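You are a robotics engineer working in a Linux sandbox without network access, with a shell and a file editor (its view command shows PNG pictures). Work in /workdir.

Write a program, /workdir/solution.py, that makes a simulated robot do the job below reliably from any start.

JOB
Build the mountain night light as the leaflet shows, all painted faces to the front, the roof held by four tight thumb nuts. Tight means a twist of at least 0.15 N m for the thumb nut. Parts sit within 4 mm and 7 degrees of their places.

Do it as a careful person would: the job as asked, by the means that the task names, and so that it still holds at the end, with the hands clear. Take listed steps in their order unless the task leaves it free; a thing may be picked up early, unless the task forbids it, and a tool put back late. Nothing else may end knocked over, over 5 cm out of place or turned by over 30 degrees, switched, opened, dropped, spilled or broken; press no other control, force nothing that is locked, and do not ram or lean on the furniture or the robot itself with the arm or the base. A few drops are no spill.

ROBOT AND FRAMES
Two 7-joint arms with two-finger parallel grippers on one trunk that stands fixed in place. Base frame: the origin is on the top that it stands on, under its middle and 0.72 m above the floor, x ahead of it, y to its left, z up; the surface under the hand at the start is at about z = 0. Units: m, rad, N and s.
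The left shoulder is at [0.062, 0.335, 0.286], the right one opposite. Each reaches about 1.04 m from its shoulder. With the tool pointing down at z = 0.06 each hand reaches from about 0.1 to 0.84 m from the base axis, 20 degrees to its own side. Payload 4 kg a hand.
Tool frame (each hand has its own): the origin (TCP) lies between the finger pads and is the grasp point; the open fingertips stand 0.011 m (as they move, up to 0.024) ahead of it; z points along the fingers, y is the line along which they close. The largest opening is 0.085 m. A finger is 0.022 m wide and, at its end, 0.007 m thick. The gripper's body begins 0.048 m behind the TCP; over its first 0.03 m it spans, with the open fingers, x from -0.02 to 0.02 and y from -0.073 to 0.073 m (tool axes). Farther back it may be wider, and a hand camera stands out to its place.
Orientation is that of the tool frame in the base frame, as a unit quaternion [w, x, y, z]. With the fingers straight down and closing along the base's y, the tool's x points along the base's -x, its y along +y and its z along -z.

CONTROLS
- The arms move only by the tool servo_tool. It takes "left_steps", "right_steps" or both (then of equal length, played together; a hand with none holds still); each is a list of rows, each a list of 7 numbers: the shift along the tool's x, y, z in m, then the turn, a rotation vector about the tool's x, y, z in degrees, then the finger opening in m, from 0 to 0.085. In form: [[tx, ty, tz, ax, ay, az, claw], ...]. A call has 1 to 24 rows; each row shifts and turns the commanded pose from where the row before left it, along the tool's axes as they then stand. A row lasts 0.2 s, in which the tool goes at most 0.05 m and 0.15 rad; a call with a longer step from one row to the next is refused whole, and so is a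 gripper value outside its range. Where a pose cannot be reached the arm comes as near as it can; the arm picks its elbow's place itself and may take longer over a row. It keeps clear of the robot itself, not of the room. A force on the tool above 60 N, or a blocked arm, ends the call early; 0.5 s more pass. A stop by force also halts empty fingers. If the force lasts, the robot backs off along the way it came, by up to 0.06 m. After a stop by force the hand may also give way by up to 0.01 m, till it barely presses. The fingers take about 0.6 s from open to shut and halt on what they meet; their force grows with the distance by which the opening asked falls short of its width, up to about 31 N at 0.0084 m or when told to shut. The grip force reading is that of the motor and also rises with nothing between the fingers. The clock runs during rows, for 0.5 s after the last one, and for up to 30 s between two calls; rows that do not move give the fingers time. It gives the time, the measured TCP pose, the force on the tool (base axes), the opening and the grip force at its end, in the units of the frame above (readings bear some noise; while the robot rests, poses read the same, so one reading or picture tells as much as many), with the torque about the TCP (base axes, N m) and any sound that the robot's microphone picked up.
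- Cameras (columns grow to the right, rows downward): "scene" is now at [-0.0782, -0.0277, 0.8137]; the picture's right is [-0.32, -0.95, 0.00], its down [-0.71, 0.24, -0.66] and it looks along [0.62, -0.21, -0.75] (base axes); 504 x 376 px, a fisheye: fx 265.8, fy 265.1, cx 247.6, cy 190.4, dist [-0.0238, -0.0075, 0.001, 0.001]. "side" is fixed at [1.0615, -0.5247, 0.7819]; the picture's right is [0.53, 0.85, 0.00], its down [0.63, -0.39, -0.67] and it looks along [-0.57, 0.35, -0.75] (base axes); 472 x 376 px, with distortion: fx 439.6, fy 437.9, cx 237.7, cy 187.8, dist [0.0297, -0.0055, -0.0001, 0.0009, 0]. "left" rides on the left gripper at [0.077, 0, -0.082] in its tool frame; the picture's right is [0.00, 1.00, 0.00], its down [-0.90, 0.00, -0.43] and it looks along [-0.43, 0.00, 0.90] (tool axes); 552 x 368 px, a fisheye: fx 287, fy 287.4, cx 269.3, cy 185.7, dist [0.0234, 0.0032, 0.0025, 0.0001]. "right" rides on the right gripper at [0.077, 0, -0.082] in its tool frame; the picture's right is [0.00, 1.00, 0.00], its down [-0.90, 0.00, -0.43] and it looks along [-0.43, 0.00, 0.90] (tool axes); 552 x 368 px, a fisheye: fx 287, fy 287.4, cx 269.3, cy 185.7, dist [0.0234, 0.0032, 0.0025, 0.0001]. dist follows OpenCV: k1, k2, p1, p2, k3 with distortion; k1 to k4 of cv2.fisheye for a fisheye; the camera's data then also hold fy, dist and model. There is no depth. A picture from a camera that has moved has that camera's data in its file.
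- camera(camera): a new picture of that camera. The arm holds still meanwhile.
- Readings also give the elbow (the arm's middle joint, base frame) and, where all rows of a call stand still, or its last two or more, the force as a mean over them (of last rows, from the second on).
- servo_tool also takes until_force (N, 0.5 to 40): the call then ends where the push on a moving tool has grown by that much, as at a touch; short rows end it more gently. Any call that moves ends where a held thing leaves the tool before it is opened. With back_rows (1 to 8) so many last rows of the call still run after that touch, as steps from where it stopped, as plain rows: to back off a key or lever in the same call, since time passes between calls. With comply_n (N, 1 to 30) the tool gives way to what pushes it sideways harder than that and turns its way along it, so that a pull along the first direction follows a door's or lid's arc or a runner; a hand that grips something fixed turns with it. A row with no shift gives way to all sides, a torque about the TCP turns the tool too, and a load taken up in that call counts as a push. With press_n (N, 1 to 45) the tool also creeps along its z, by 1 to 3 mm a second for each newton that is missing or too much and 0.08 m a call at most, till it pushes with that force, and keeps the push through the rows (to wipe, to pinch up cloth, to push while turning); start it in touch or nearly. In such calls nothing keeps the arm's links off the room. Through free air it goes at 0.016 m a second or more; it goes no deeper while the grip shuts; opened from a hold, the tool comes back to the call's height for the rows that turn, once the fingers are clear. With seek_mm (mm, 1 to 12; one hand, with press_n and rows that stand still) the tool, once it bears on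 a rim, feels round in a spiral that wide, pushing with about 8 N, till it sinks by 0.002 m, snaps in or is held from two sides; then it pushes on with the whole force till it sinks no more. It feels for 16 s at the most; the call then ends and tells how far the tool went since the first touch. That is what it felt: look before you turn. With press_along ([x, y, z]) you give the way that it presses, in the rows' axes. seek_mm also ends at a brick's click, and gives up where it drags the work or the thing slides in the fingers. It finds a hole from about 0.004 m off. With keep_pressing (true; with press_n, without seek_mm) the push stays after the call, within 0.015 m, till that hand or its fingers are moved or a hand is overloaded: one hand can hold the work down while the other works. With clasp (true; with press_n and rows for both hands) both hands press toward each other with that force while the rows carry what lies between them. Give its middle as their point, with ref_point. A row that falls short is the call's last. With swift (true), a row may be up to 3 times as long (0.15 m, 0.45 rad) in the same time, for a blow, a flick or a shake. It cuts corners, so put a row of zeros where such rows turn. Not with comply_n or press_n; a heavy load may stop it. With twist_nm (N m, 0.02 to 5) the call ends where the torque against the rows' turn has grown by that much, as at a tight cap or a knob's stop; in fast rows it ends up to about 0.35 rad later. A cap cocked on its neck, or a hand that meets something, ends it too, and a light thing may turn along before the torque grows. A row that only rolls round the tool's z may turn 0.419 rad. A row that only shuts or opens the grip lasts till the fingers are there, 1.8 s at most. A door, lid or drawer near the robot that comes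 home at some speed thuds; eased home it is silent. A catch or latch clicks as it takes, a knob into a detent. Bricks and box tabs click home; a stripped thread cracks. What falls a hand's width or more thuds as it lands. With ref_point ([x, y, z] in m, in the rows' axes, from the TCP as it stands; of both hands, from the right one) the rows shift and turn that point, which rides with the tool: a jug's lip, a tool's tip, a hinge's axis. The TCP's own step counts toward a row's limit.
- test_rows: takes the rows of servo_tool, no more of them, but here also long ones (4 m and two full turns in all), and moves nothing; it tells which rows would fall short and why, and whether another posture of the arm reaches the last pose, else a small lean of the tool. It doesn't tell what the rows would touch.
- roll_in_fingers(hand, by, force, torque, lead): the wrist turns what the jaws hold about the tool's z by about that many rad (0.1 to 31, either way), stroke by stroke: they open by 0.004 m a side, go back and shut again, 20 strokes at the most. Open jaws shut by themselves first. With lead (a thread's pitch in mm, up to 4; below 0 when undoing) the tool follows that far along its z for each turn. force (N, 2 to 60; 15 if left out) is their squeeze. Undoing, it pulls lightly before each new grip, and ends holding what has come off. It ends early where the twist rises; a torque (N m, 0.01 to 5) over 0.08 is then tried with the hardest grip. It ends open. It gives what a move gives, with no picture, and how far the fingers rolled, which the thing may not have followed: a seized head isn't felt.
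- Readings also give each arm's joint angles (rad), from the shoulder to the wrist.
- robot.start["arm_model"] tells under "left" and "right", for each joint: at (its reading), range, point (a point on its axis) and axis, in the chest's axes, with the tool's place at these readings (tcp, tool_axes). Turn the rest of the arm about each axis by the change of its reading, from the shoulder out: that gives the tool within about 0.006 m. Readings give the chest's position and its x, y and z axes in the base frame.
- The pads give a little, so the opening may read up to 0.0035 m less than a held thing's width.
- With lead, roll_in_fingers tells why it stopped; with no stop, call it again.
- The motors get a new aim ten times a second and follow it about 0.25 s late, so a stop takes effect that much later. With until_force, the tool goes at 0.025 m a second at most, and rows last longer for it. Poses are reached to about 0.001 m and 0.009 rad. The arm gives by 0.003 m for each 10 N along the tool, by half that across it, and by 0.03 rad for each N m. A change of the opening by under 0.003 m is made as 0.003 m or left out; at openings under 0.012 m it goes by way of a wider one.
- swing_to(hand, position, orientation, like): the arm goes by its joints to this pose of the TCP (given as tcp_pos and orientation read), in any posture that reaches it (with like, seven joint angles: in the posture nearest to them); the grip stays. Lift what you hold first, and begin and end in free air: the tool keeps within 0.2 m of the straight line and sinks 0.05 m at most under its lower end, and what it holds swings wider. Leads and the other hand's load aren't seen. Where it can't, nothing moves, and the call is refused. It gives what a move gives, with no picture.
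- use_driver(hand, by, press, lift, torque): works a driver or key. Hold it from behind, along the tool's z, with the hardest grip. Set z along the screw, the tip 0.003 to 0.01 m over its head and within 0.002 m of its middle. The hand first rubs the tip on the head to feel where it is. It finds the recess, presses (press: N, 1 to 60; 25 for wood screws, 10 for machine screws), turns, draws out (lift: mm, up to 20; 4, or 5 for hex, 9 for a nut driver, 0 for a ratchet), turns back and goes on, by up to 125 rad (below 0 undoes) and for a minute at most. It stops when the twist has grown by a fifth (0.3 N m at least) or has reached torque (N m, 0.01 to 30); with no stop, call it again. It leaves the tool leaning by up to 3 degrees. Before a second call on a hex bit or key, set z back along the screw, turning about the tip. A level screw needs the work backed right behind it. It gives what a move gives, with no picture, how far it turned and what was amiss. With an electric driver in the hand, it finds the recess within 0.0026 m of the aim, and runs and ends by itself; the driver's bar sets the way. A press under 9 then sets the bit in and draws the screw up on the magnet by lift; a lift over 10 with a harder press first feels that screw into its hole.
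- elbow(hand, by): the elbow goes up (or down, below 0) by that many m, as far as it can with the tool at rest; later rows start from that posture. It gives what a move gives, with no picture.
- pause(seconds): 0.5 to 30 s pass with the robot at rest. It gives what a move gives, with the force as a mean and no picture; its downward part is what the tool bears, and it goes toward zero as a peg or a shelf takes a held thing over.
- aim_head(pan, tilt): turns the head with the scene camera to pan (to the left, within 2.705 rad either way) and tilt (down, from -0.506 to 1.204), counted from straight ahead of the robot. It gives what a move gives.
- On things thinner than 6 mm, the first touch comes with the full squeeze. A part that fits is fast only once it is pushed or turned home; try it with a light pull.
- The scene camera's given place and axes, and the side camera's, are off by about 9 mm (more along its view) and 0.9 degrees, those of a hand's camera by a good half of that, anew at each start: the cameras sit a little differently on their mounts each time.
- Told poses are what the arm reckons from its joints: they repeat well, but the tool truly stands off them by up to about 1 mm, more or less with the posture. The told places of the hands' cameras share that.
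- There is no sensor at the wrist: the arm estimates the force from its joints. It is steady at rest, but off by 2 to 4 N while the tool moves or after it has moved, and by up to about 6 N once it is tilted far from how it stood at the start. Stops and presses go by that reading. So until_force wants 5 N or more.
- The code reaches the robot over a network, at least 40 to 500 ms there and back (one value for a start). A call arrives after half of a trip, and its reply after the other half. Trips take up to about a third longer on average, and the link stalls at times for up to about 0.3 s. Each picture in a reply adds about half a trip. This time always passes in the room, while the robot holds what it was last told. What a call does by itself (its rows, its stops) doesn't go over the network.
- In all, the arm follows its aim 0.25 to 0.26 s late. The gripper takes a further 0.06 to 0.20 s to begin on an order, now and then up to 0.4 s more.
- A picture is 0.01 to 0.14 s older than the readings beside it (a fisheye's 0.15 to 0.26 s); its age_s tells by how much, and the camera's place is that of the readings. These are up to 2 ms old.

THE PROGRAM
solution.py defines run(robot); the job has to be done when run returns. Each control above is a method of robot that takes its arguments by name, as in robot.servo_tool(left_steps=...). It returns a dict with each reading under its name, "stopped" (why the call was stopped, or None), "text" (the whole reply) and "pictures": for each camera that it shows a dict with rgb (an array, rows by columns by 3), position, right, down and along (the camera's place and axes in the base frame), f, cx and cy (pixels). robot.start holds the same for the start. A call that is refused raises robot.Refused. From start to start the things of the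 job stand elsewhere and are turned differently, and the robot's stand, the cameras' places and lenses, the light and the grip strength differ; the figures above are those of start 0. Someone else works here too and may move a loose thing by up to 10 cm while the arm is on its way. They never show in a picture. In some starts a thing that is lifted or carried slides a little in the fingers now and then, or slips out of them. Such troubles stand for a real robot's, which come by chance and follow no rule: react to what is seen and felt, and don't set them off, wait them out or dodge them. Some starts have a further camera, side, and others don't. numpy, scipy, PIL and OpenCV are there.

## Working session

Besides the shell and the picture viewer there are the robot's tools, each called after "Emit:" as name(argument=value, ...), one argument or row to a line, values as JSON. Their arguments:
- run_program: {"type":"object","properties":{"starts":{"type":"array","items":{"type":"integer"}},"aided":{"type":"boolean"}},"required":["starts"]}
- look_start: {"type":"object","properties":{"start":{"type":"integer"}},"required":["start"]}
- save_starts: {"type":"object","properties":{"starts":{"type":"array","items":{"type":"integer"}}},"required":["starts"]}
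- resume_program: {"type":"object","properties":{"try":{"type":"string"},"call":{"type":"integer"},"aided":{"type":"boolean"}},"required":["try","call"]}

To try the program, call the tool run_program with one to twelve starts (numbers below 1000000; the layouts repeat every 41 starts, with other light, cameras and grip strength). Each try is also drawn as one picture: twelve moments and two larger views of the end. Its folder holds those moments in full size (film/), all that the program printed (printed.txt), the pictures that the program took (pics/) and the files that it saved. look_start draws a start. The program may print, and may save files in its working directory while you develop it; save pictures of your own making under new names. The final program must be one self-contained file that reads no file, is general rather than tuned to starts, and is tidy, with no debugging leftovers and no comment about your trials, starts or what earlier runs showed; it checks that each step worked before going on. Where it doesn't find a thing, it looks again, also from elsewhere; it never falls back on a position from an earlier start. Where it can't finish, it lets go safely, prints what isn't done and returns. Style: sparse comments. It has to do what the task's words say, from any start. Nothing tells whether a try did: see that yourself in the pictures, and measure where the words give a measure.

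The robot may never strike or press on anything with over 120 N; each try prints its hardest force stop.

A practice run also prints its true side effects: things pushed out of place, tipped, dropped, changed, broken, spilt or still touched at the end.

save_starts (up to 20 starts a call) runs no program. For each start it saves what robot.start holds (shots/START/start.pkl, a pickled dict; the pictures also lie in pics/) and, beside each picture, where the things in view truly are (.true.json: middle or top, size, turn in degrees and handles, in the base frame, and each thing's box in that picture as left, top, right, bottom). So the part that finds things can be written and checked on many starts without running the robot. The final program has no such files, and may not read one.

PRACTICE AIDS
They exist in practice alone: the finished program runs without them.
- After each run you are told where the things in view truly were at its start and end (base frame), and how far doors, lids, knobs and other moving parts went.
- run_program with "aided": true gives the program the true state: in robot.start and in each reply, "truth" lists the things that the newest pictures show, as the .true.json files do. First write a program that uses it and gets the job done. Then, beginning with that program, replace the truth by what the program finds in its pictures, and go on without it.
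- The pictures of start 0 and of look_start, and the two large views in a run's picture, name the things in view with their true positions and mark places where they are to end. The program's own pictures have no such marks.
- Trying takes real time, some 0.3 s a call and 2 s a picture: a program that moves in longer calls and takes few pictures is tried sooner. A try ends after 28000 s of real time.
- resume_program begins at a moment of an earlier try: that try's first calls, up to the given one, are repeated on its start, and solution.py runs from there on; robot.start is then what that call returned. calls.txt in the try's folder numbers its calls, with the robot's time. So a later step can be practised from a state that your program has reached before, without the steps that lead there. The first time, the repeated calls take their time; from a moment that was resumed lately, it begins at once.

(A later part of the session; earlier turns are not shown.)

View /workdir/view/a.png

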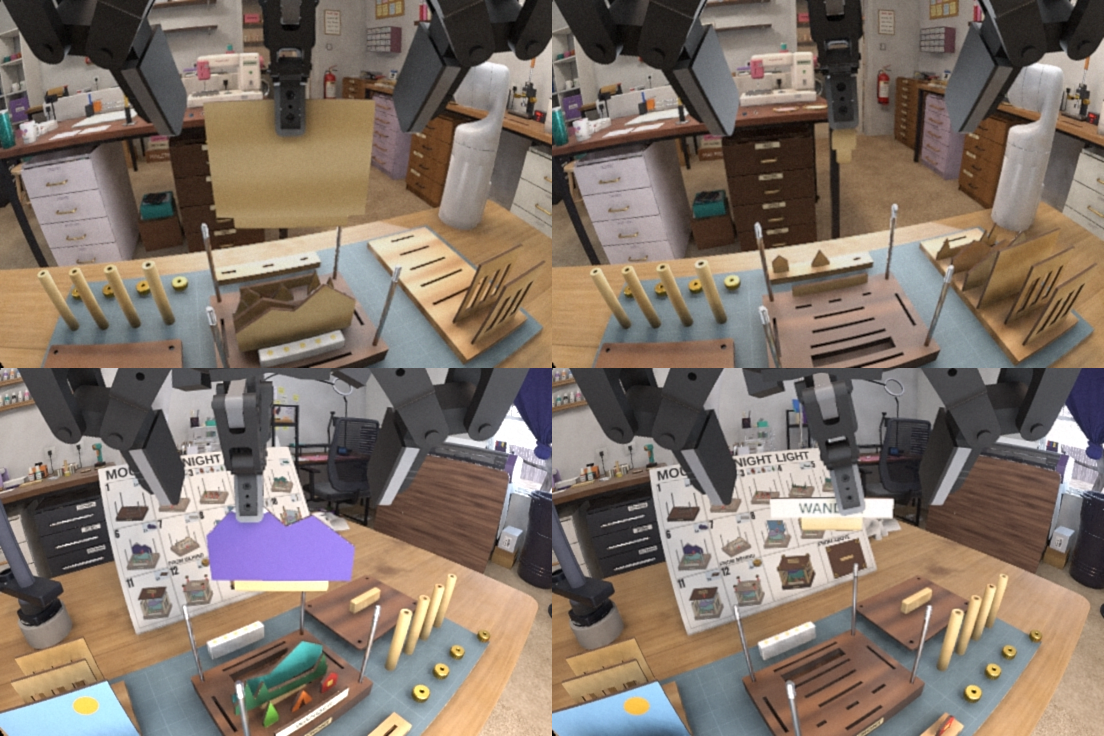

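```bash
cd /workdir && ls && ls tools src runs && wc -l src/*
```

```text
__pycache__
ba0.pkl
cal5.pkl
pics
runs
shots
solution.py
src
src_013
start0
tools
view
runs:
003_start0
004_start0
005_start0
006_start0
006_start3
007_start14
007_start19
007_start2
007_start27
007_start39
007_start7
008_start10
008_start19
008_start2
008_start3
008_start37
009_start10
010_start10
011_start10
012_start10
013_start1
013_start11
013_start12
013_start13
013_start15
013_start4
013_start43
013_start5
013_start6
013_start60
013_start8
013_start9
014_start5
014_start8
015_start12
015_start15
015_start60
015_start8
015_start9

src:
10_core.py
20_vision.py
30_kit.py
40_job.py
dev.py
explore_lib.py

tools:
ba0.py
build.sh
cam.py
fake.py
jumps.py
kin.py
lay.py
lg.sh
reach.py
runs.py
slides.py
up.py
vt.py
  211 src/10_core.py
  255 src/20_vision.py
  120 src/30_kit.py
  439 src/40_job.py
   97 src/dev.py
   45 src/explore_lib.py
 1167 total
```

```bash
cd /workdir && cat src/00* src/10_core.py
```

```text
"""Builds the mountain night light in the leaflet's order."""
from contextlib import suppress

import cv2
import numpy as np
from scipy.ndimage import map_coordinates, maximum_filter
from scipy.optimize import least_squares
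from scipy.spatial.transform import Rotation

MM = 0.001


class Trouble(Exception):
    """A step did not work."""


class Pose:
    def __init__(self, p=(0, 0, 0), R=None):
        self.p = np.array(p, float)
        self.R = np.eye(3) if R is None else np.array(R, float)

    def __mul__(self, other):
        return Pose(self.p + self.R @ other.p, self.R @ other.R)

    def __call__(self, points):
        return np.asarray(points, float) @ self.R.T + self.p

    def inv(self):
        return Pose(-self.R.T @ self.p, self.R.T)

    def raised(self, millimetres):
        return Pose(self.p + [0, 0, millimetres * MM], self.R)

    def at_height(self, z):
        return Pose([self.p[0], self.p[1], z], self.R)

    @property
    def yaw(self):
        return float(np.degrees(np.arctan2(self.R[1, 0], self.R[0, 0])))


def rotvec(R):
    return Rotation.from_matrix(R).as_rotvec()


def place(x=0.0, y=0.0, z=0.0, yaw=0.0, pitch=0.0, roll=0.0):
    """A pose from millimetres and degrees."""
    R = Rotation.from_euler("ZYX", [yaw, pitch, roll], degrees=True).as_matrix()
    return Pose(np.array([x, y, z]) * MM, R)


def nudge(v):
    """A small motion: three shifts in millimetres and a rotation vector in degrees."""
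    return Pose(np.array(v[:3]) * MM, Rotation.from_rotvec(v[3:], degrees=True).as_matrix())


def apart(a, b):
    """The distance in millimetres and the angle in degrees between two poses."""
    return np.linalg.norm(a.p - b.p) / MM, np.degrees(np.linalg.norm(rotvec(a.R.T @ b.R)))


def wrap(angle, period=360.0):
    return (angle + period / 2) % period - period / 2


DOWN = place(roll=180)
TIP = 24.3
WRIST = np.array([0, 0, -0.3095])
NEAREST, FARTHEST = 0.26, 0.72
UPPER_ARM, FOREARM = 0.42, 0.315
LENS = Pose([0.077, 0, -0.082], np.array([[0, 1, 0], [-0.9026, 0, -0.4304], [-0.4304, 0, 0.9026]]).T)


class Arm:
    """One arm. Rows are relative to the commanded pose, so that pose is tracked as `aim`."""

    def __init__(self, robot, side):
        self.robot, self.side = robot, side
        model = robot.start["arm_model"][side]
        self.shoulder = np.add(robot.start["chest position"], model["point"][1])
        self.sense = np.sign(np.dot(model["axis"][6], model["tool_axes"][2]))
        self.rest = place(380, 560 * np.sign(self.shoulder[1]), 400, 80 * np.sign(self.shoulder[1])) * DOWN
        self.read(robot.start)
        self.aim, self.claw = self.pose, 0.085
        self.mount = None
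        self.holding = None

    def read(self, reply):
        get = lambda name: reply[f"{self.side}_{name}"]
        w, x, y, z = get("orientation")
        self.pose = Pose(get("tcp_pos"), Rotation.from_quat([x, y, z, w]).as_matrix())
        self.force = np.array(get("wrist_force"))
        self.twist, self.squeeze = get("torque")[2], get("grasp_force")
        self.joints = np.array(get("joint angles"))
        self.reversed = self.joints[1] < 0 and abs(self.joints[0]) > 1.0
        self.width = get("gripper_width") / MM
        self.reply = reply
        return reply

    def heed(self, shift=0.5, turn=0.2):
        """Draws the aim toward the measured pose, which scatters round the commanded one."""
        off = Rotation.from_rotvec(turn * rotvec(self.aim.R.T @ self.pose.R))
        self.aim = Pose(self.aim.p + shift * (self.pose.p - self.aim.p), self.aim.R @ off.as_matrix())

    def strain(self, pose):
        """By how many millimetres a pose lies outside the arm's easy reach."""
        span = np.linalg.norm(pose(WRIST) - self.shoulder)
        return max(NEAREST - span, span - FARTHEST, 0.0) / MM

    def within_reach(self, pose, easy=False):
        """The nearest pose of the same height in reach; an easy one also keeps the elbow ahead of the shoulder."""
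        way = pose(WRIST) - self.shoulder
        out = np.clip(np.linalg.norm(way), NEAREST, FARTHEST) ** 2 - way[2] ** 2
        if easy:
            out = max(out, (FOREARM + 0.06) ** 2 - (way[2] - UPPER_ARM) ** 2)
        stretch = np.sqrt(out) / np.hypot(*way[:2]) - 1
        return Pose(pose.p + way * [stretch, stretch, 0], pose.R)

    def turn_to(self, goal):
        """The turn about the vertical to a goal, the way round that the wrist allows, and the wrist's angle there."""
        here, there = (np.degrees(np.arctan2(*(pose(WRIST) - self.shoulder)[1::-1])) for pose in (self.aim, goal))
        turn = wrap(goal.yaw - self.aim.yaw)
        joint = np.degrees(self.joints[6]) - self.sense * (turn - wrap(there - here))
        return turn + self.sense * (joint - wrap(joint)), wrap(joint)

    def rows_to(self, goal, step=40.0, turn=8.0):
        start = self.aim
        spin = rotvec(start.R.T @ goal.R)
        distance, angle = apart(start, goal)
        n = max(1, int(np.ceil(max(distance / step, angle / turn) - 1e-6)))
        rows = []
        for i in range(n):
            R = start.R @ Rotation.from_rotvec(spin * i / n).as_matrix()
            rows.append([*(R.T @ (goal.p - start.p) / n), *np.degrees(spin / n), self.claw])
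        self.aim = goal
        return rows

    def rows_round(self, angle, sink=0.0, step=12.0):
        """Rows that roll the tool clockwise about its own axis while it sinks by some millimetres."""
        n = max(1, round(abs(angle) / step))
        self.aim = self.aim * place(z=sink, yaw=angle)
        return [[0, 0, sink * MM / n, 0, 0, angle / n, self.claw]] * n

    def rows_still(self, opening, count=1):
        self.claw = opening * MM
        return [[0, 0, 0, 0, 0, 0, self.claw]] * count

    def send(self, rows, **options):
        """Plays rows and tells whether the touch or twist that was asked for ended them."""
        stopped = ""
        for i in range(0, len(rows), 24):
            steps = [[float(v) for v in row] for row in rows[i:i + 24]]
            reply = self.read(self.robot.servo_tool(**{f"{self.side}_steps": steps}, **options))
            stopped = reply["stopped"]
            if stopped:
                self.heed(1.0, 0.0 if "as was asked" in stopped else 1.0)
                break
        if self.holding and self.width < self.holding - 2.5:
            self.holding = None
            raise Trouble("it slipped out of the fingers")
        if stopped and "asked" not in stopped:
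            raise Trouble(stopped)
        if "out of reach" in self.reply["text"] and max(apart(self.aim, self.pose)) > 2.5:
            self.heed(1.0, 1.0)
            raise Trouble("a pose is out of reach")
        return bool(stopped)

    def move(self, *goals, step=40.0, turn=8.0):
        self.send([row for goal in goals for row in self.rows_to(goal, step, turn)])
        self.heed()

    def feel(self, goal, force, step=1.0):
        """Goes toward a pose and tells whether the tool met something."""
        return self.send(self.rows_to(goal, step), until_force=force)

    def travel(self, goal, height):
        """Rises to `height` millimetres, crosses over to a pose and comes down to it."""
        start = self.within_reach(self.aim.at_height(max(height * MM, self.aim.p[2])))
        end = self.within_reach(goal.at_height(max(height * MM, goal.p[2])))
        turn = self.turn_to(end)[0]
        lean = rotvec((place(yaw=turn).R @ start.R).T @ end.R)
        way = [Pose(start.p + (end.p - start.p) * s,
                    place(yaw=turn * s).R @ start.R @ Rotation.from_rotvec(lean * s).as_matrix())
               for s in np.linspace(0, 1, 2 + int(abs(turn) / 90))]
        way = [self.aim, *way, goal]
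        self.move(*[b for a, b in zip(way, way[1:]) if max(apart(a, b)) > 0.01] or [goal])

    def raise_elbow(self):
        with suppress(self.robot.Refused):
            self.read(self.robot.elbow(hand=self.side, by=0.2))

    def park(self):
        """Goes out of the way, and turns the shoulder back if it has come to face the rear."""
        self.travel(self.rest, 400)
        if self.reversed:
            like = wrap(self.joints * [1, -1, 1, 1, 1, 1, 1] + [np.pi, 0, np.pi, 0, 0, 0, 0], 2 * np.pi)
            quaternion = np.roll(Rotation.from_matrix(self.rest.R).as_quat(), 1)
            with suppress(self.robot.Refused):
                self.read(self.robot.swing_to(hand=self.side, position=self.rest.p.tolist(),
                                              orientation=quaternion.tolist(), like=like.tolist()))
            self.heed(1.0, 1.0)

    def jaws(self, opening):
        self.holding = None
        self.send(self.rows_still(opening, 3))

    def look(self):
        self.read(self.robot.pause(seconds=0.5))
        self.heed(0.5, 0.3)
        picture = self.robot.camera(camera=self.side)["pictures"][self.side]
        return Shot(picture, self.mount or Pose(), self.pose, self.width)cat: 'src/00*': No such file or directory
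```

```bash
cd /workdir && cat src/20_vision.py
```

```text
WARM = (1.0, 0.0, -0.6)
LIGHT = (0.5, 0.4, 0.1)
BLUE = (0.0, 0.2, 0.8)


def unit(v):
    return v / np.maximum(np.linalg.norm(v, axis=-1, keepdims=True), 1e-12)


class Box:
    """Something that hides what lies behind it; its corners are in millimetres."""

    def __init__(self, pose, low, high):
        self.pose, self.low, self.high = pose, np.array(low) * MM, np.array(high) * MM

    def hides(self, eye, points):
        back = self.pose.inv()
        start = back(eye)
        way = back(points) - start
        way[abs(way) < 1e-12] = 1e-12
        a, b = (self.low - start) / way, (self.high - start) / way
        enter, leave = np.minimum(a, b).max(1), np.maximum(a, b).min(1)
        return (enter < leave) & (enter < 1) & (leave > 0)


class Shot:
    """A picture from a hand camera, whose true place differs from the told one by `mount`."""

    def __init__(self, picture, mount, tool, opening):
        axes = Rotation.from_matrix(np.array([picture["right"], picture["down"], picture["along"]]).T)
        self.told = Pose(picture["position"], axes.as_matrix())
        self.eye = self.told * mount
        self.tool = tool
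        self.rgb = np.asarray(picture["rgb"], np.float32)
        self.focal = np.array([picture["f"], picture.get("fy", picture["f"])])
        self.centre = np.array([picture["cx"], picture["cy"]])
        self.dist = np.array(picture.get("dist", np.zeros(4)), float)
        self.opening = opening
        self.channels = {}
        self.blockers = self.fingers()

    def fingers(self):
        half = self.opening / 2
        tip = 11.0 + 57.15 * (np.sqrt(1 - ((half - 5.7) / 57.15) ** 2) - 0.762)
        boxes = [Box(self.tool, (-22, -76, -80), (22, 76, -40))]
        for side in (self.tool, self.tool * place(yaw=180)):
            boxes += [Box(side, (-12.5, half - 1, tip - 40), (12.5, half + 15, tip + 1.5)),
                      Box(side, (-21, half - 1, -60), (21, half + 34, tip - 36)),
                      Box(side, (-15, half + 20, -60), (15, 76, tip - 46))]
        return boxes

    def channel(self, mix):
        if mix not in self.channels:
            self.channels[mix] = self.rgb @ np.array(mix, np.float32)
        return self.channels[mix]

    def project(self, points, eye=None):
        eye = eye or self.eye
        q = (points - eye.p) @ eye.R
        r = np.hypot(q[..., 0], q[..., 1])
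        theta = np.arctan2(r, q[..., 2])
        t, k = theta * theta, self.dist
        scale = theta * (1 + t * (k[0] + t * (k[1] + t * (k[2] + t * k[3])))) / np.maximum(r, 1e-12)
        return q[..., :2] * scale[..., None] * self.focal + self.centre

    def sees(self, points, blockers=()):
        uv = self.project(points)
        height, width = self.rgb.shape[:2]
        ok = (uv > 4).all(1) & (uv < [width - 5, height - 5]).all(1)
        for box in [*self.blockers, *blockers]:
            ok &= ~box.hides(self.eye.p, points)
        return ok

    def sample(self, mix, uv):
        return map_coordinates(self.channel(mix), [uv[..., 1], uv[..., 0]], order=1, mode="nearest")

    def colours(self, points):
        uv = self.project(points)
        return np.stack([self.sample(tuple(row), uv) for row in np.eye(3)], -1)


class Edges:
    """Points on a thing's edges, with the direction along each edge and the one in which `mix` grows."""

    def __init__(self, mix, points, along, up, reach):
        self.mix, self.points, self.along, self.up, self.reach = mix, points, along, up, reach


def rectangle(mix, x, y, z, length, width, dark=False, spacing=2.0, margin=1.3):
    points, along, up = [], [], []
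    for normal, depth, span in (((1, 0), length, width), ((-1, 0), length, width),
                                ((0, 1), width, length), ((0, -1), width, length)):
        n = np.array([*normal, 0.0])
        t = np.array([-n[1], n[0], 0.0])
        count = max(2, int((span - 2 * margin) / spacing))
        for s in np.linspace(margin - span / 2, span / 2 - margin, count):
            points.append(np.array([x, y, z]) + n * depth / 2 + t * s)
            along.append(t)
            up.append(n if dark else -n)
    return Edges(mix, np.array(points) * MM, np.array(along), np.array(up), min(length, width))


def circle(mix, x, y, z, diameter, dark=False, count=24):
    a = np.arange(count) * 2 * np.pi / count
    n = np.c_[np.cos(a), np.sin(a), 0 * a]
    points = np.array([x, y, z]) + n * diameter / 2
    return Edges(mix, points * MM, np.c_[-n[:, 1], n[:, 0], 0 * a], n if dark else -n, diameter)


class Match:
    """Where the edges of a model were found in one shot."""

    def __init__(self, shot, model, pose, reach, blockers=(), contrast=9.0):
        self.shot = shot
        parts = []
        for index, edges in enumerate(model):
            world = pose(edges.points)
            seen = shot.sees(world, blockers)
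            if not seen.any():
                continue
            world = world[seen]
            uv = shot.project(world)
            along = unit(shot.project(world + edges.along[seen] @ pose.R.T * 1e-4) - uv)
            up = shot.project(world + edges.up[seen] @ pose.R.T * 1e-4) - uv
            normal = np.c_[along[:, 1], -along[:, 0]]
            normal *= np.sign((normal * up).sum(1))[:, None]
            steps = np.arange(-reach - 1.25, reach + 1.3, 0.25)
            line = uv[:, None] + normal[:, None] * steps[None, :, None]
            profile = sum(shot.sample(edges.mix, line + d * along[:, None]) for d in (-0.7, 0.0, 0.7)) / 3
            rise, offsets = profile[:, 6:] - profile[:, :-6], steps[3:-3]
            peak = (rise * np.exp(-0.5 * (offsets / (1.2 * reach)) ** 2)).argmax(1).clip(2, len(offsets) - 3)
            row = np.arange(len(peak))
            for _ in range(2):
                peak = (peak + np.sign(rise[row, peak + 1] - rise[row, peak - 1]).astype(int)
                        * (np.maximum(rise[row, peak + 1], rise[row, peak - 1]) > rise[row, peak])
                        ).clip(2, len(offsets) - 3)
            a, b, c = rise[row, peak - 2], rise[row, peak], rise[row, peak + 2]
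            offset = offsets[peak] + 0.5 * np.clip(0.5 * (a - c) / np.minimum(a - 2 * b + c, -1e-6), -1, 1)
            found = (b > contrast) & (abs(offset) < reach - 0.1)
            parts.append((edges.points[seen], uv + normal * offset[:, None], normal, found, np.full(len(uv), index)))
        if not parts:
            parts = [(np.zeros((0, 3)), np.zeros((0, 2)), np.zeros((0, 2)), np.zeros(0, bool), np.zeros(0, int))]
        points, uv, normal, found, group = (np.concatenate(column) for column in zip(*parts))
        self.expected = np.bincount(group, minlength=len(model))
        self.points, self.uv, self.normal, self.group = points[found], uv[found], normal[found], group[found]

    def errors(self, pose, eye=None):
        return ((self.shot.project(pose(self.points), eye) - self.uv) * self.normal).sum(1)


class Fit:
    """The pose that lays a model on its edges. `freedom` is the doubt about each of nudge()'s six numbers."""

    def __init__(self, shots, model, guess, freedom, blockers=(), reaches=(4, 2.5, 1.8)):
        free = np.flatnonzero(freedom)
        doubt = np.array(freedom, float)[free]
        x = np.zeros(len(free) + len(model))

        def pose_of(x):
            v = np.zeros(6)
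            v[free] = x[:len(free)]
            return guess * nudge(v)

        def errors(x):
            pose = pose_of(x)
            return np.concatenate([m.errors(pose) - x[len(free):][m.group] for m in matches])

        for reach in reaches:
            matches = [Match(shot, model, pose_of(x), reach, blockers) for shot in shots]
            for _ in range(3):
                e = errors(x)
                weight = 1 / (1 + (e / (0.25 * reach)) ** 2) / 0.4 ** 2
                slope = np.array([(errors(x + d) - e) / 0.01 for d in np.eye(len(x))[:len(free)] * 0.01]).T
                groups = np.concatenate([m.group for m in matches])
                J = np.c_[slope.reshape(len(e), len(free)), -np.eye(len(model))[groups]]
                prior = np.r_[doubt, np.full(len(model), 0.15)] ** -2.0
                normal = J.T @ (J * weight[:, None]) + np.diag(prior)
                x = x - np.linalg.solve(normal, J.T @ (weight * e) + prior * x)
        self.pose, self.matches = pose_of(x), matches
        self.spread = np.zeros(6)
        self.spread[free] = np.sqrt(np.diag(np.linalg.inv(normal)))[:len(free)]
        self.good = np.bincount(groups[abs(errors(x)) < 0.8], minlength=len(model))
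        self.expected = sum(m.expected for m in matches)
        self.share = self.good.sum() / max(self.expected.sum(), 1)


def candidates(shots, model, around, radius, yaws, count=3, blockers=(), cell=1.5):
    """The best upright poses of a model within `radius` mm of `around`, by the slopes of its level edges."""
    size = max(np.linalg.norm(edges.points[:, :2], axis=1).max() for edges in model) / MM
    border = int(size / cell) + 3
    half = int(radius / cell) + border
    ticks = np.arange(-half, half + 1) * cell * MM
    x, y = np.meshgrid(ticks, ticks)
    layers = {}
    for edges in model:
        layers.setdefault((edges.mix, round(edges.points[0, 2], 4)), []).append(edges)
    slopes = {}
    for mix, z in layers:
        points = around(np.c_[x.ravel(), y.ravel(), np.full(x.size, z)])
        total, seen = np.zeros((2, *x.shape), np.float32), np.zeros(x.shape, np.float32)
        for shot in shots:
            visible = shot.sees(points, blockers).reshape(x.shape)
            flat = cv2.GaussianBlur(shot.sample(mix, shot.project(points)).reshape(x.shape), (0, 0), 0.7)
            slope = np.array([cv2.Sobel(flat, cv2.CV_32F, 1, 0), cv2.Sobel(flat, cv2.CV_32F, 0, 1)]) / 8
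            total += slope / (np.hypot(*slope) + 5.0) * visible
            seen += visible
        slopes[mix, z] = total / np.maximum(seen, max(1.0, len(shots) / 2))
    scores = []
    for yaw in yaws:
        R = place(yaw=yaw).R
        score = 0
        for key, group in layers.items():
            spot = np.rint(np.concatenate([e.points for e in group]) @ R.T / (cell * MM)).astype(int) + border
            up = np.concatenate([e.up for e in group]) @ R.T
            for axis in (0, 1):
                kernel = np.zeros((2 * border + 1,) * 2, np.float32)
                np.add.at(kernel, (spot[:, 1], spot[:, 0]), up[:, axis])
                score = score + cv2.matchTemplate(slopes[key][axis], kernel, cv2.TM_CCORR)
        scores.append(score / sum(len(edges.points) for edges in model))
    best, which = np.max(scores, 0), np.argmax(scores, 0)
    peaks = np.argwhere(best == maximum_filter(best, size=int(8 / cell) * 2 + 1))
    peaks = sorted(peaks, key=lambda ij: -best[ij[0], ij[1]])[:count]
    middle = half - border
    return [(best[i, j], around * place((j - middle) * cell, (i - middle) * cell, 0, yaws[which[i, j]]))
            for i, j in peaks]


def calibrate(shots, model, guesses, height):
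    """Finds the camera's place on its mount and the model's pose from shots taken with the wrist turned."""
    start = place(*guesses[0].p[:2] / MM, height, guesses[0].yaw)
    doubt = np.r_[6, 6, 6, 0.6, 0.6, 0.6, 50, 50, 0.5, 10, 0.5, np.tile([0.3] * 3 + [0.05] * 3, len(shots))]

    def unpack(x):
        mount = nudge(x[:6])
        eyes = [shot.told * mount * nudge(v) for shot, v in zip(shots, x[11:].reshape(-1, 6))]
        return mount, start * place(*x[6:10]), eyes

    def residuals(x):
        _, pose, eyes = unpack(x)
        return np.concatenate([(m.errors(pose, eye) - x[10]) / 0.4 for m, eye in zip(matches, eyes)] + [x / doubt])

    matches = [Match(shot, model, guess, 2.0) for shot, guess in zip(shots, guesses)]
    x = least_squares(residuals, np.zeros(len(doubt)), x_scale=doubt, max_nfev=6).x
    for _ in range(2):
        _, pose, eyes = unpack(x)
        for shot, eye in zip(shots, eyes):
            shot.eye = eye
        matches = [Match(shot, model, pose, 1.8) for shot in shots]
        x = least_squares(residuals, x, x_scale=doubt, loss="soft_l1", max_nfev=8).x
    mount, pose, _ = unpack(x)
    for shot in shots:
        shot.eye = shot.told * mount
    return mount, pose, float(np.median(abs(residuals(x)))) * 0.4
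```

```bash
cd /workdir && cat src/30_kit.py
```

```text
# The kit, in millimetres. Each thing's frame has x along its length, y to the back and z up.
MAT_TOP, RACK_TOP, BASE_TOP = 8.0, 20.0, 34.0
TAB, SHEET = 12.0, 4.0
ROD_TOP = 116.0
PILLAR_TOP, ROOF_TOP, NUT_TOP = 100.0, 105.0, 119.0
RODS = [(-78, 58), (78, 58), (-78, -58), (78, -58)]
SLOTS = {"title plate": (0, -60, 50, 3.6), "pine": (-42, -39, 11, 3.6), "tent": (0, -39, 16, 3.6),
         "cabin": (40, -39, 20, 3.6), "forest": (0, -18, 62, 3.6), "hill": (0, 2, 74, 3.6),
         "mountain": (0, 22, 86, 3.6), "light bar": (0, 40.5, 90.5, 15.4), "sky": (0, 59, 98, 3.6),
         "left screen": (-78, 0, 3.6, 56), "right screen": (78, 0, 3.6, 56)}


def base_model(filled=(), rim=True):
    slots = [rectangle(LIGHT, x, y, 0, a, b, dark=True) for name, (x, y, a, b) in SLOTS.items() if name not in filled]
    return slots + ([rectangle(WARM, 0, 0, 0, 180, 140, spacing=3.0, margin=4.0)] if rim else [])


def roof_model(z=0.0):
    return [rectangle(WARM, 0, 0, z, 180, 140, spacing=3.0, margin=4.0),
            rectangle(LIGHT, 0, 0, z + 22, 70, 14, margin=3.0)]


class Thing:
    """Something that is found by the edges on its top. It looks the same after a turn of `symmetry` degrees."""

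    def __init__(self, name, model, top, symmetry, pose=None):
        self.name, self.model, self.top, self.symmetry, self.pose = name, model, top, symmetry, pose
        self.load = {}

    def blockers(self, pose):
        return [Box(pose * place_, low, high) for place_, low, high in self.load.values()]


def grip(x=0.0, z=0.0, lean=0.0, yaw=0.0):
    """The tool's pose on a part, with the fingertips at x, z. A positive lean raises the camera."""
    return place(x, 0, z, yaw, -lean) * DOWN * place(z=-TIP)


LEANS = (0, 4, -4, 8, -8, 12, -12, 16, 20)


def grips(x, z, leans=LEANS, yaws=(0, 180)):
    return [grip(x, z, lean, yaw) for yaw in yaws for lean in leans]


class Part:
    """Something that is carried. The jaws read `width` on it, and it reaches `hang` below its frame."""

    def __init__(self, width, length, depth, hang, height=0.0):
        self.width, self.hang, self.height = width, hang, height
        self.box = (-length / 2, -depth / 2, -hang), (length / 2, depth / 2, height)


BAR, PILLAR, ROOF, NUT = Part(15, 90, 16, 26), Part(16, 16, 16, 100), Part(14, 180, 140, 5, 22), Part(22.7, 24, 24, 14)


class Sheet(Part):
    """A part with a tab. Its frame lies in the middle of its shoulder."""

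    def __init__(self, name, rack, stall, outline, holds):
        self.name, self.rack, self.stall = name, rack, place(*stall)
        self.outline, self.holds = np.array(outline, float), holds
        x, y, length, width = SLOTS[name]
        self.slot = place(x, y, yaw=0 if length > width else 90)
        half, height = self.outline.max(0)
        super().__init__(SHEET, 2 * half, 2 * SHEET, TAB, height)


SCREEN = [(-45, 98), (45, 98)]
SHEETS = {sheet.name: sheet for sheet in (
    Sheet("title plate", "panel rack", (0, -113), [(-50, 16), (50, 16)],
          [grip(side * x, z, lean, yaw) for side, yaw in ((1, 0), (-1, 180))
           for x, z, lean in ((18, 5.5, 13), (26, 6, 16), (32, 6, 18), (38, 6.5, 22))]),
    Sheet("pine", "figure rack", (-60, 0), [(-9, 10), (0, 42), (9, 10)], grips(0, 18, (-4, 4, -6, 6))),
    Sheet("tent", "figure rack", (-2, 0), [(-14, 4), (0, 30), (14, 4)], grips(0, 14, (4, -4))),
    Sheet("cabin", "figure rack", (58, 0), [(-12, 19), (0, 31), (12, 19)], grips(0, 16, (6, -6, 8, -8))),
    Sheet("forest", "panel rack", (0, -76), [(-64, 16), (-62, 16), (-51, 46), (-41, 16), (-31, 38), (-23, 16),
                                             (41, 16), (50, 42), (59, 16), (64, 16)],
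          grips(-21, 6, (0, 4, -4)) + [grip(-22 - lean / 5, 7 + lean / 10, lean, 180) for lean in (8, 12, 16, 20, 24)]),
    Sheet("hill", "panel rack", (0, -39), [(-64, 24), (-42, 38), (-16, 30), (30, 56), (64, 30)], grips(15, 30)),
    Sheet("mountain", "panel rack", (0, -2), [(-64, 45), (-26, 80), (4, 53), (25, 63), (64, 35)], grips(-24, 58)),
    Sheet("sky", "panel rack", (0, 35), [(-64, 98), (64, 98)], grips(0, 72)),
    Sheet("left screen", "panel rack", (0, 74), SCREEN, grips(0, 72)),
    Sheet("right screen", "panel rack", (0, 113), SCREEN, grips(0, 72)))}


def new_things():
    holes = [circle(WARM, x, y, 0, 7.2, dark=True, count=12) for x, y in RODS]
    lights = [circle(BLUE, x, 0, 0, 6, dark=True, count=10) for x in (-34, -17, 0, 17, 34)]
    things = {thing.name: thing for thing in (
        Thing("base", base_model(), BASE_TOP, 360),
        Thing("panel rack", [rectangle(WARM, 0, 0, 0, 130.5, 256, spacing=3.0, margin=3.0)], RACK_TOP, 180),
        Thing("figure rack", [rectangle(WARM, 0, 0, 0, 164, 28, margin=2.0)], RACK_TOP, 180),
        Thing("light bar", [rectangle(BLUE, 0, 0, 0, 89.5, 15, margin=2.5), *lights], MAT_TOP + BAR.hang, 180),
        Thing("pillar", [circle(LIGHT, 0, 0, 0, 7.0, dark=True, count=16), circle(WARM, 0, 0, 0, 16)],
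              MAT_TOP + PILLAR.hang, 0),
        Thing("roof", roof_model() + holes, RACK_TOP + ROOF.hang, 180),
        Thing("nut", [circle(WARM, 0, 0, 0, 6.8, dark=True, count=16), circle(WARM, 0, 0, 0, 22.4, count=32)],
              MAT_TOP + NUT.hang, 0))}
    for sheet in SHEETS.values():
        things[sheet.rack].load[sheet.name] = (sheet.stall, *sheet.box)
    return things


HAND = (((-20, -44, -80), (20, 44, -14)), ((-14, -67, -95), (14, 67, -45)), ((-38, -40, -250), (38, 40, -90)),
        ((37, -19, -135), (97, 19, -80)), ((-56, -25, -135), (-37, 25, -80)))


def gap(tool, points):
    """The least distance in millimetres between some points and the hand behind its fingers."""
    points = tool.inv()(points) / MM
    return min(np.linalg.norm(points - np.clip(points, low, high), axis=1).min() for low, high in HAND)


def post(x, y, top, radius):
    """Points on an upright cylinder."""
    return np.array([(x + radius * np.cos(a), y + radius * np.sin(a), z)
                     for a in np.arange(8) * np.pi / 4 for z in np.arange(top, 20, -8.0)]) * MM
```

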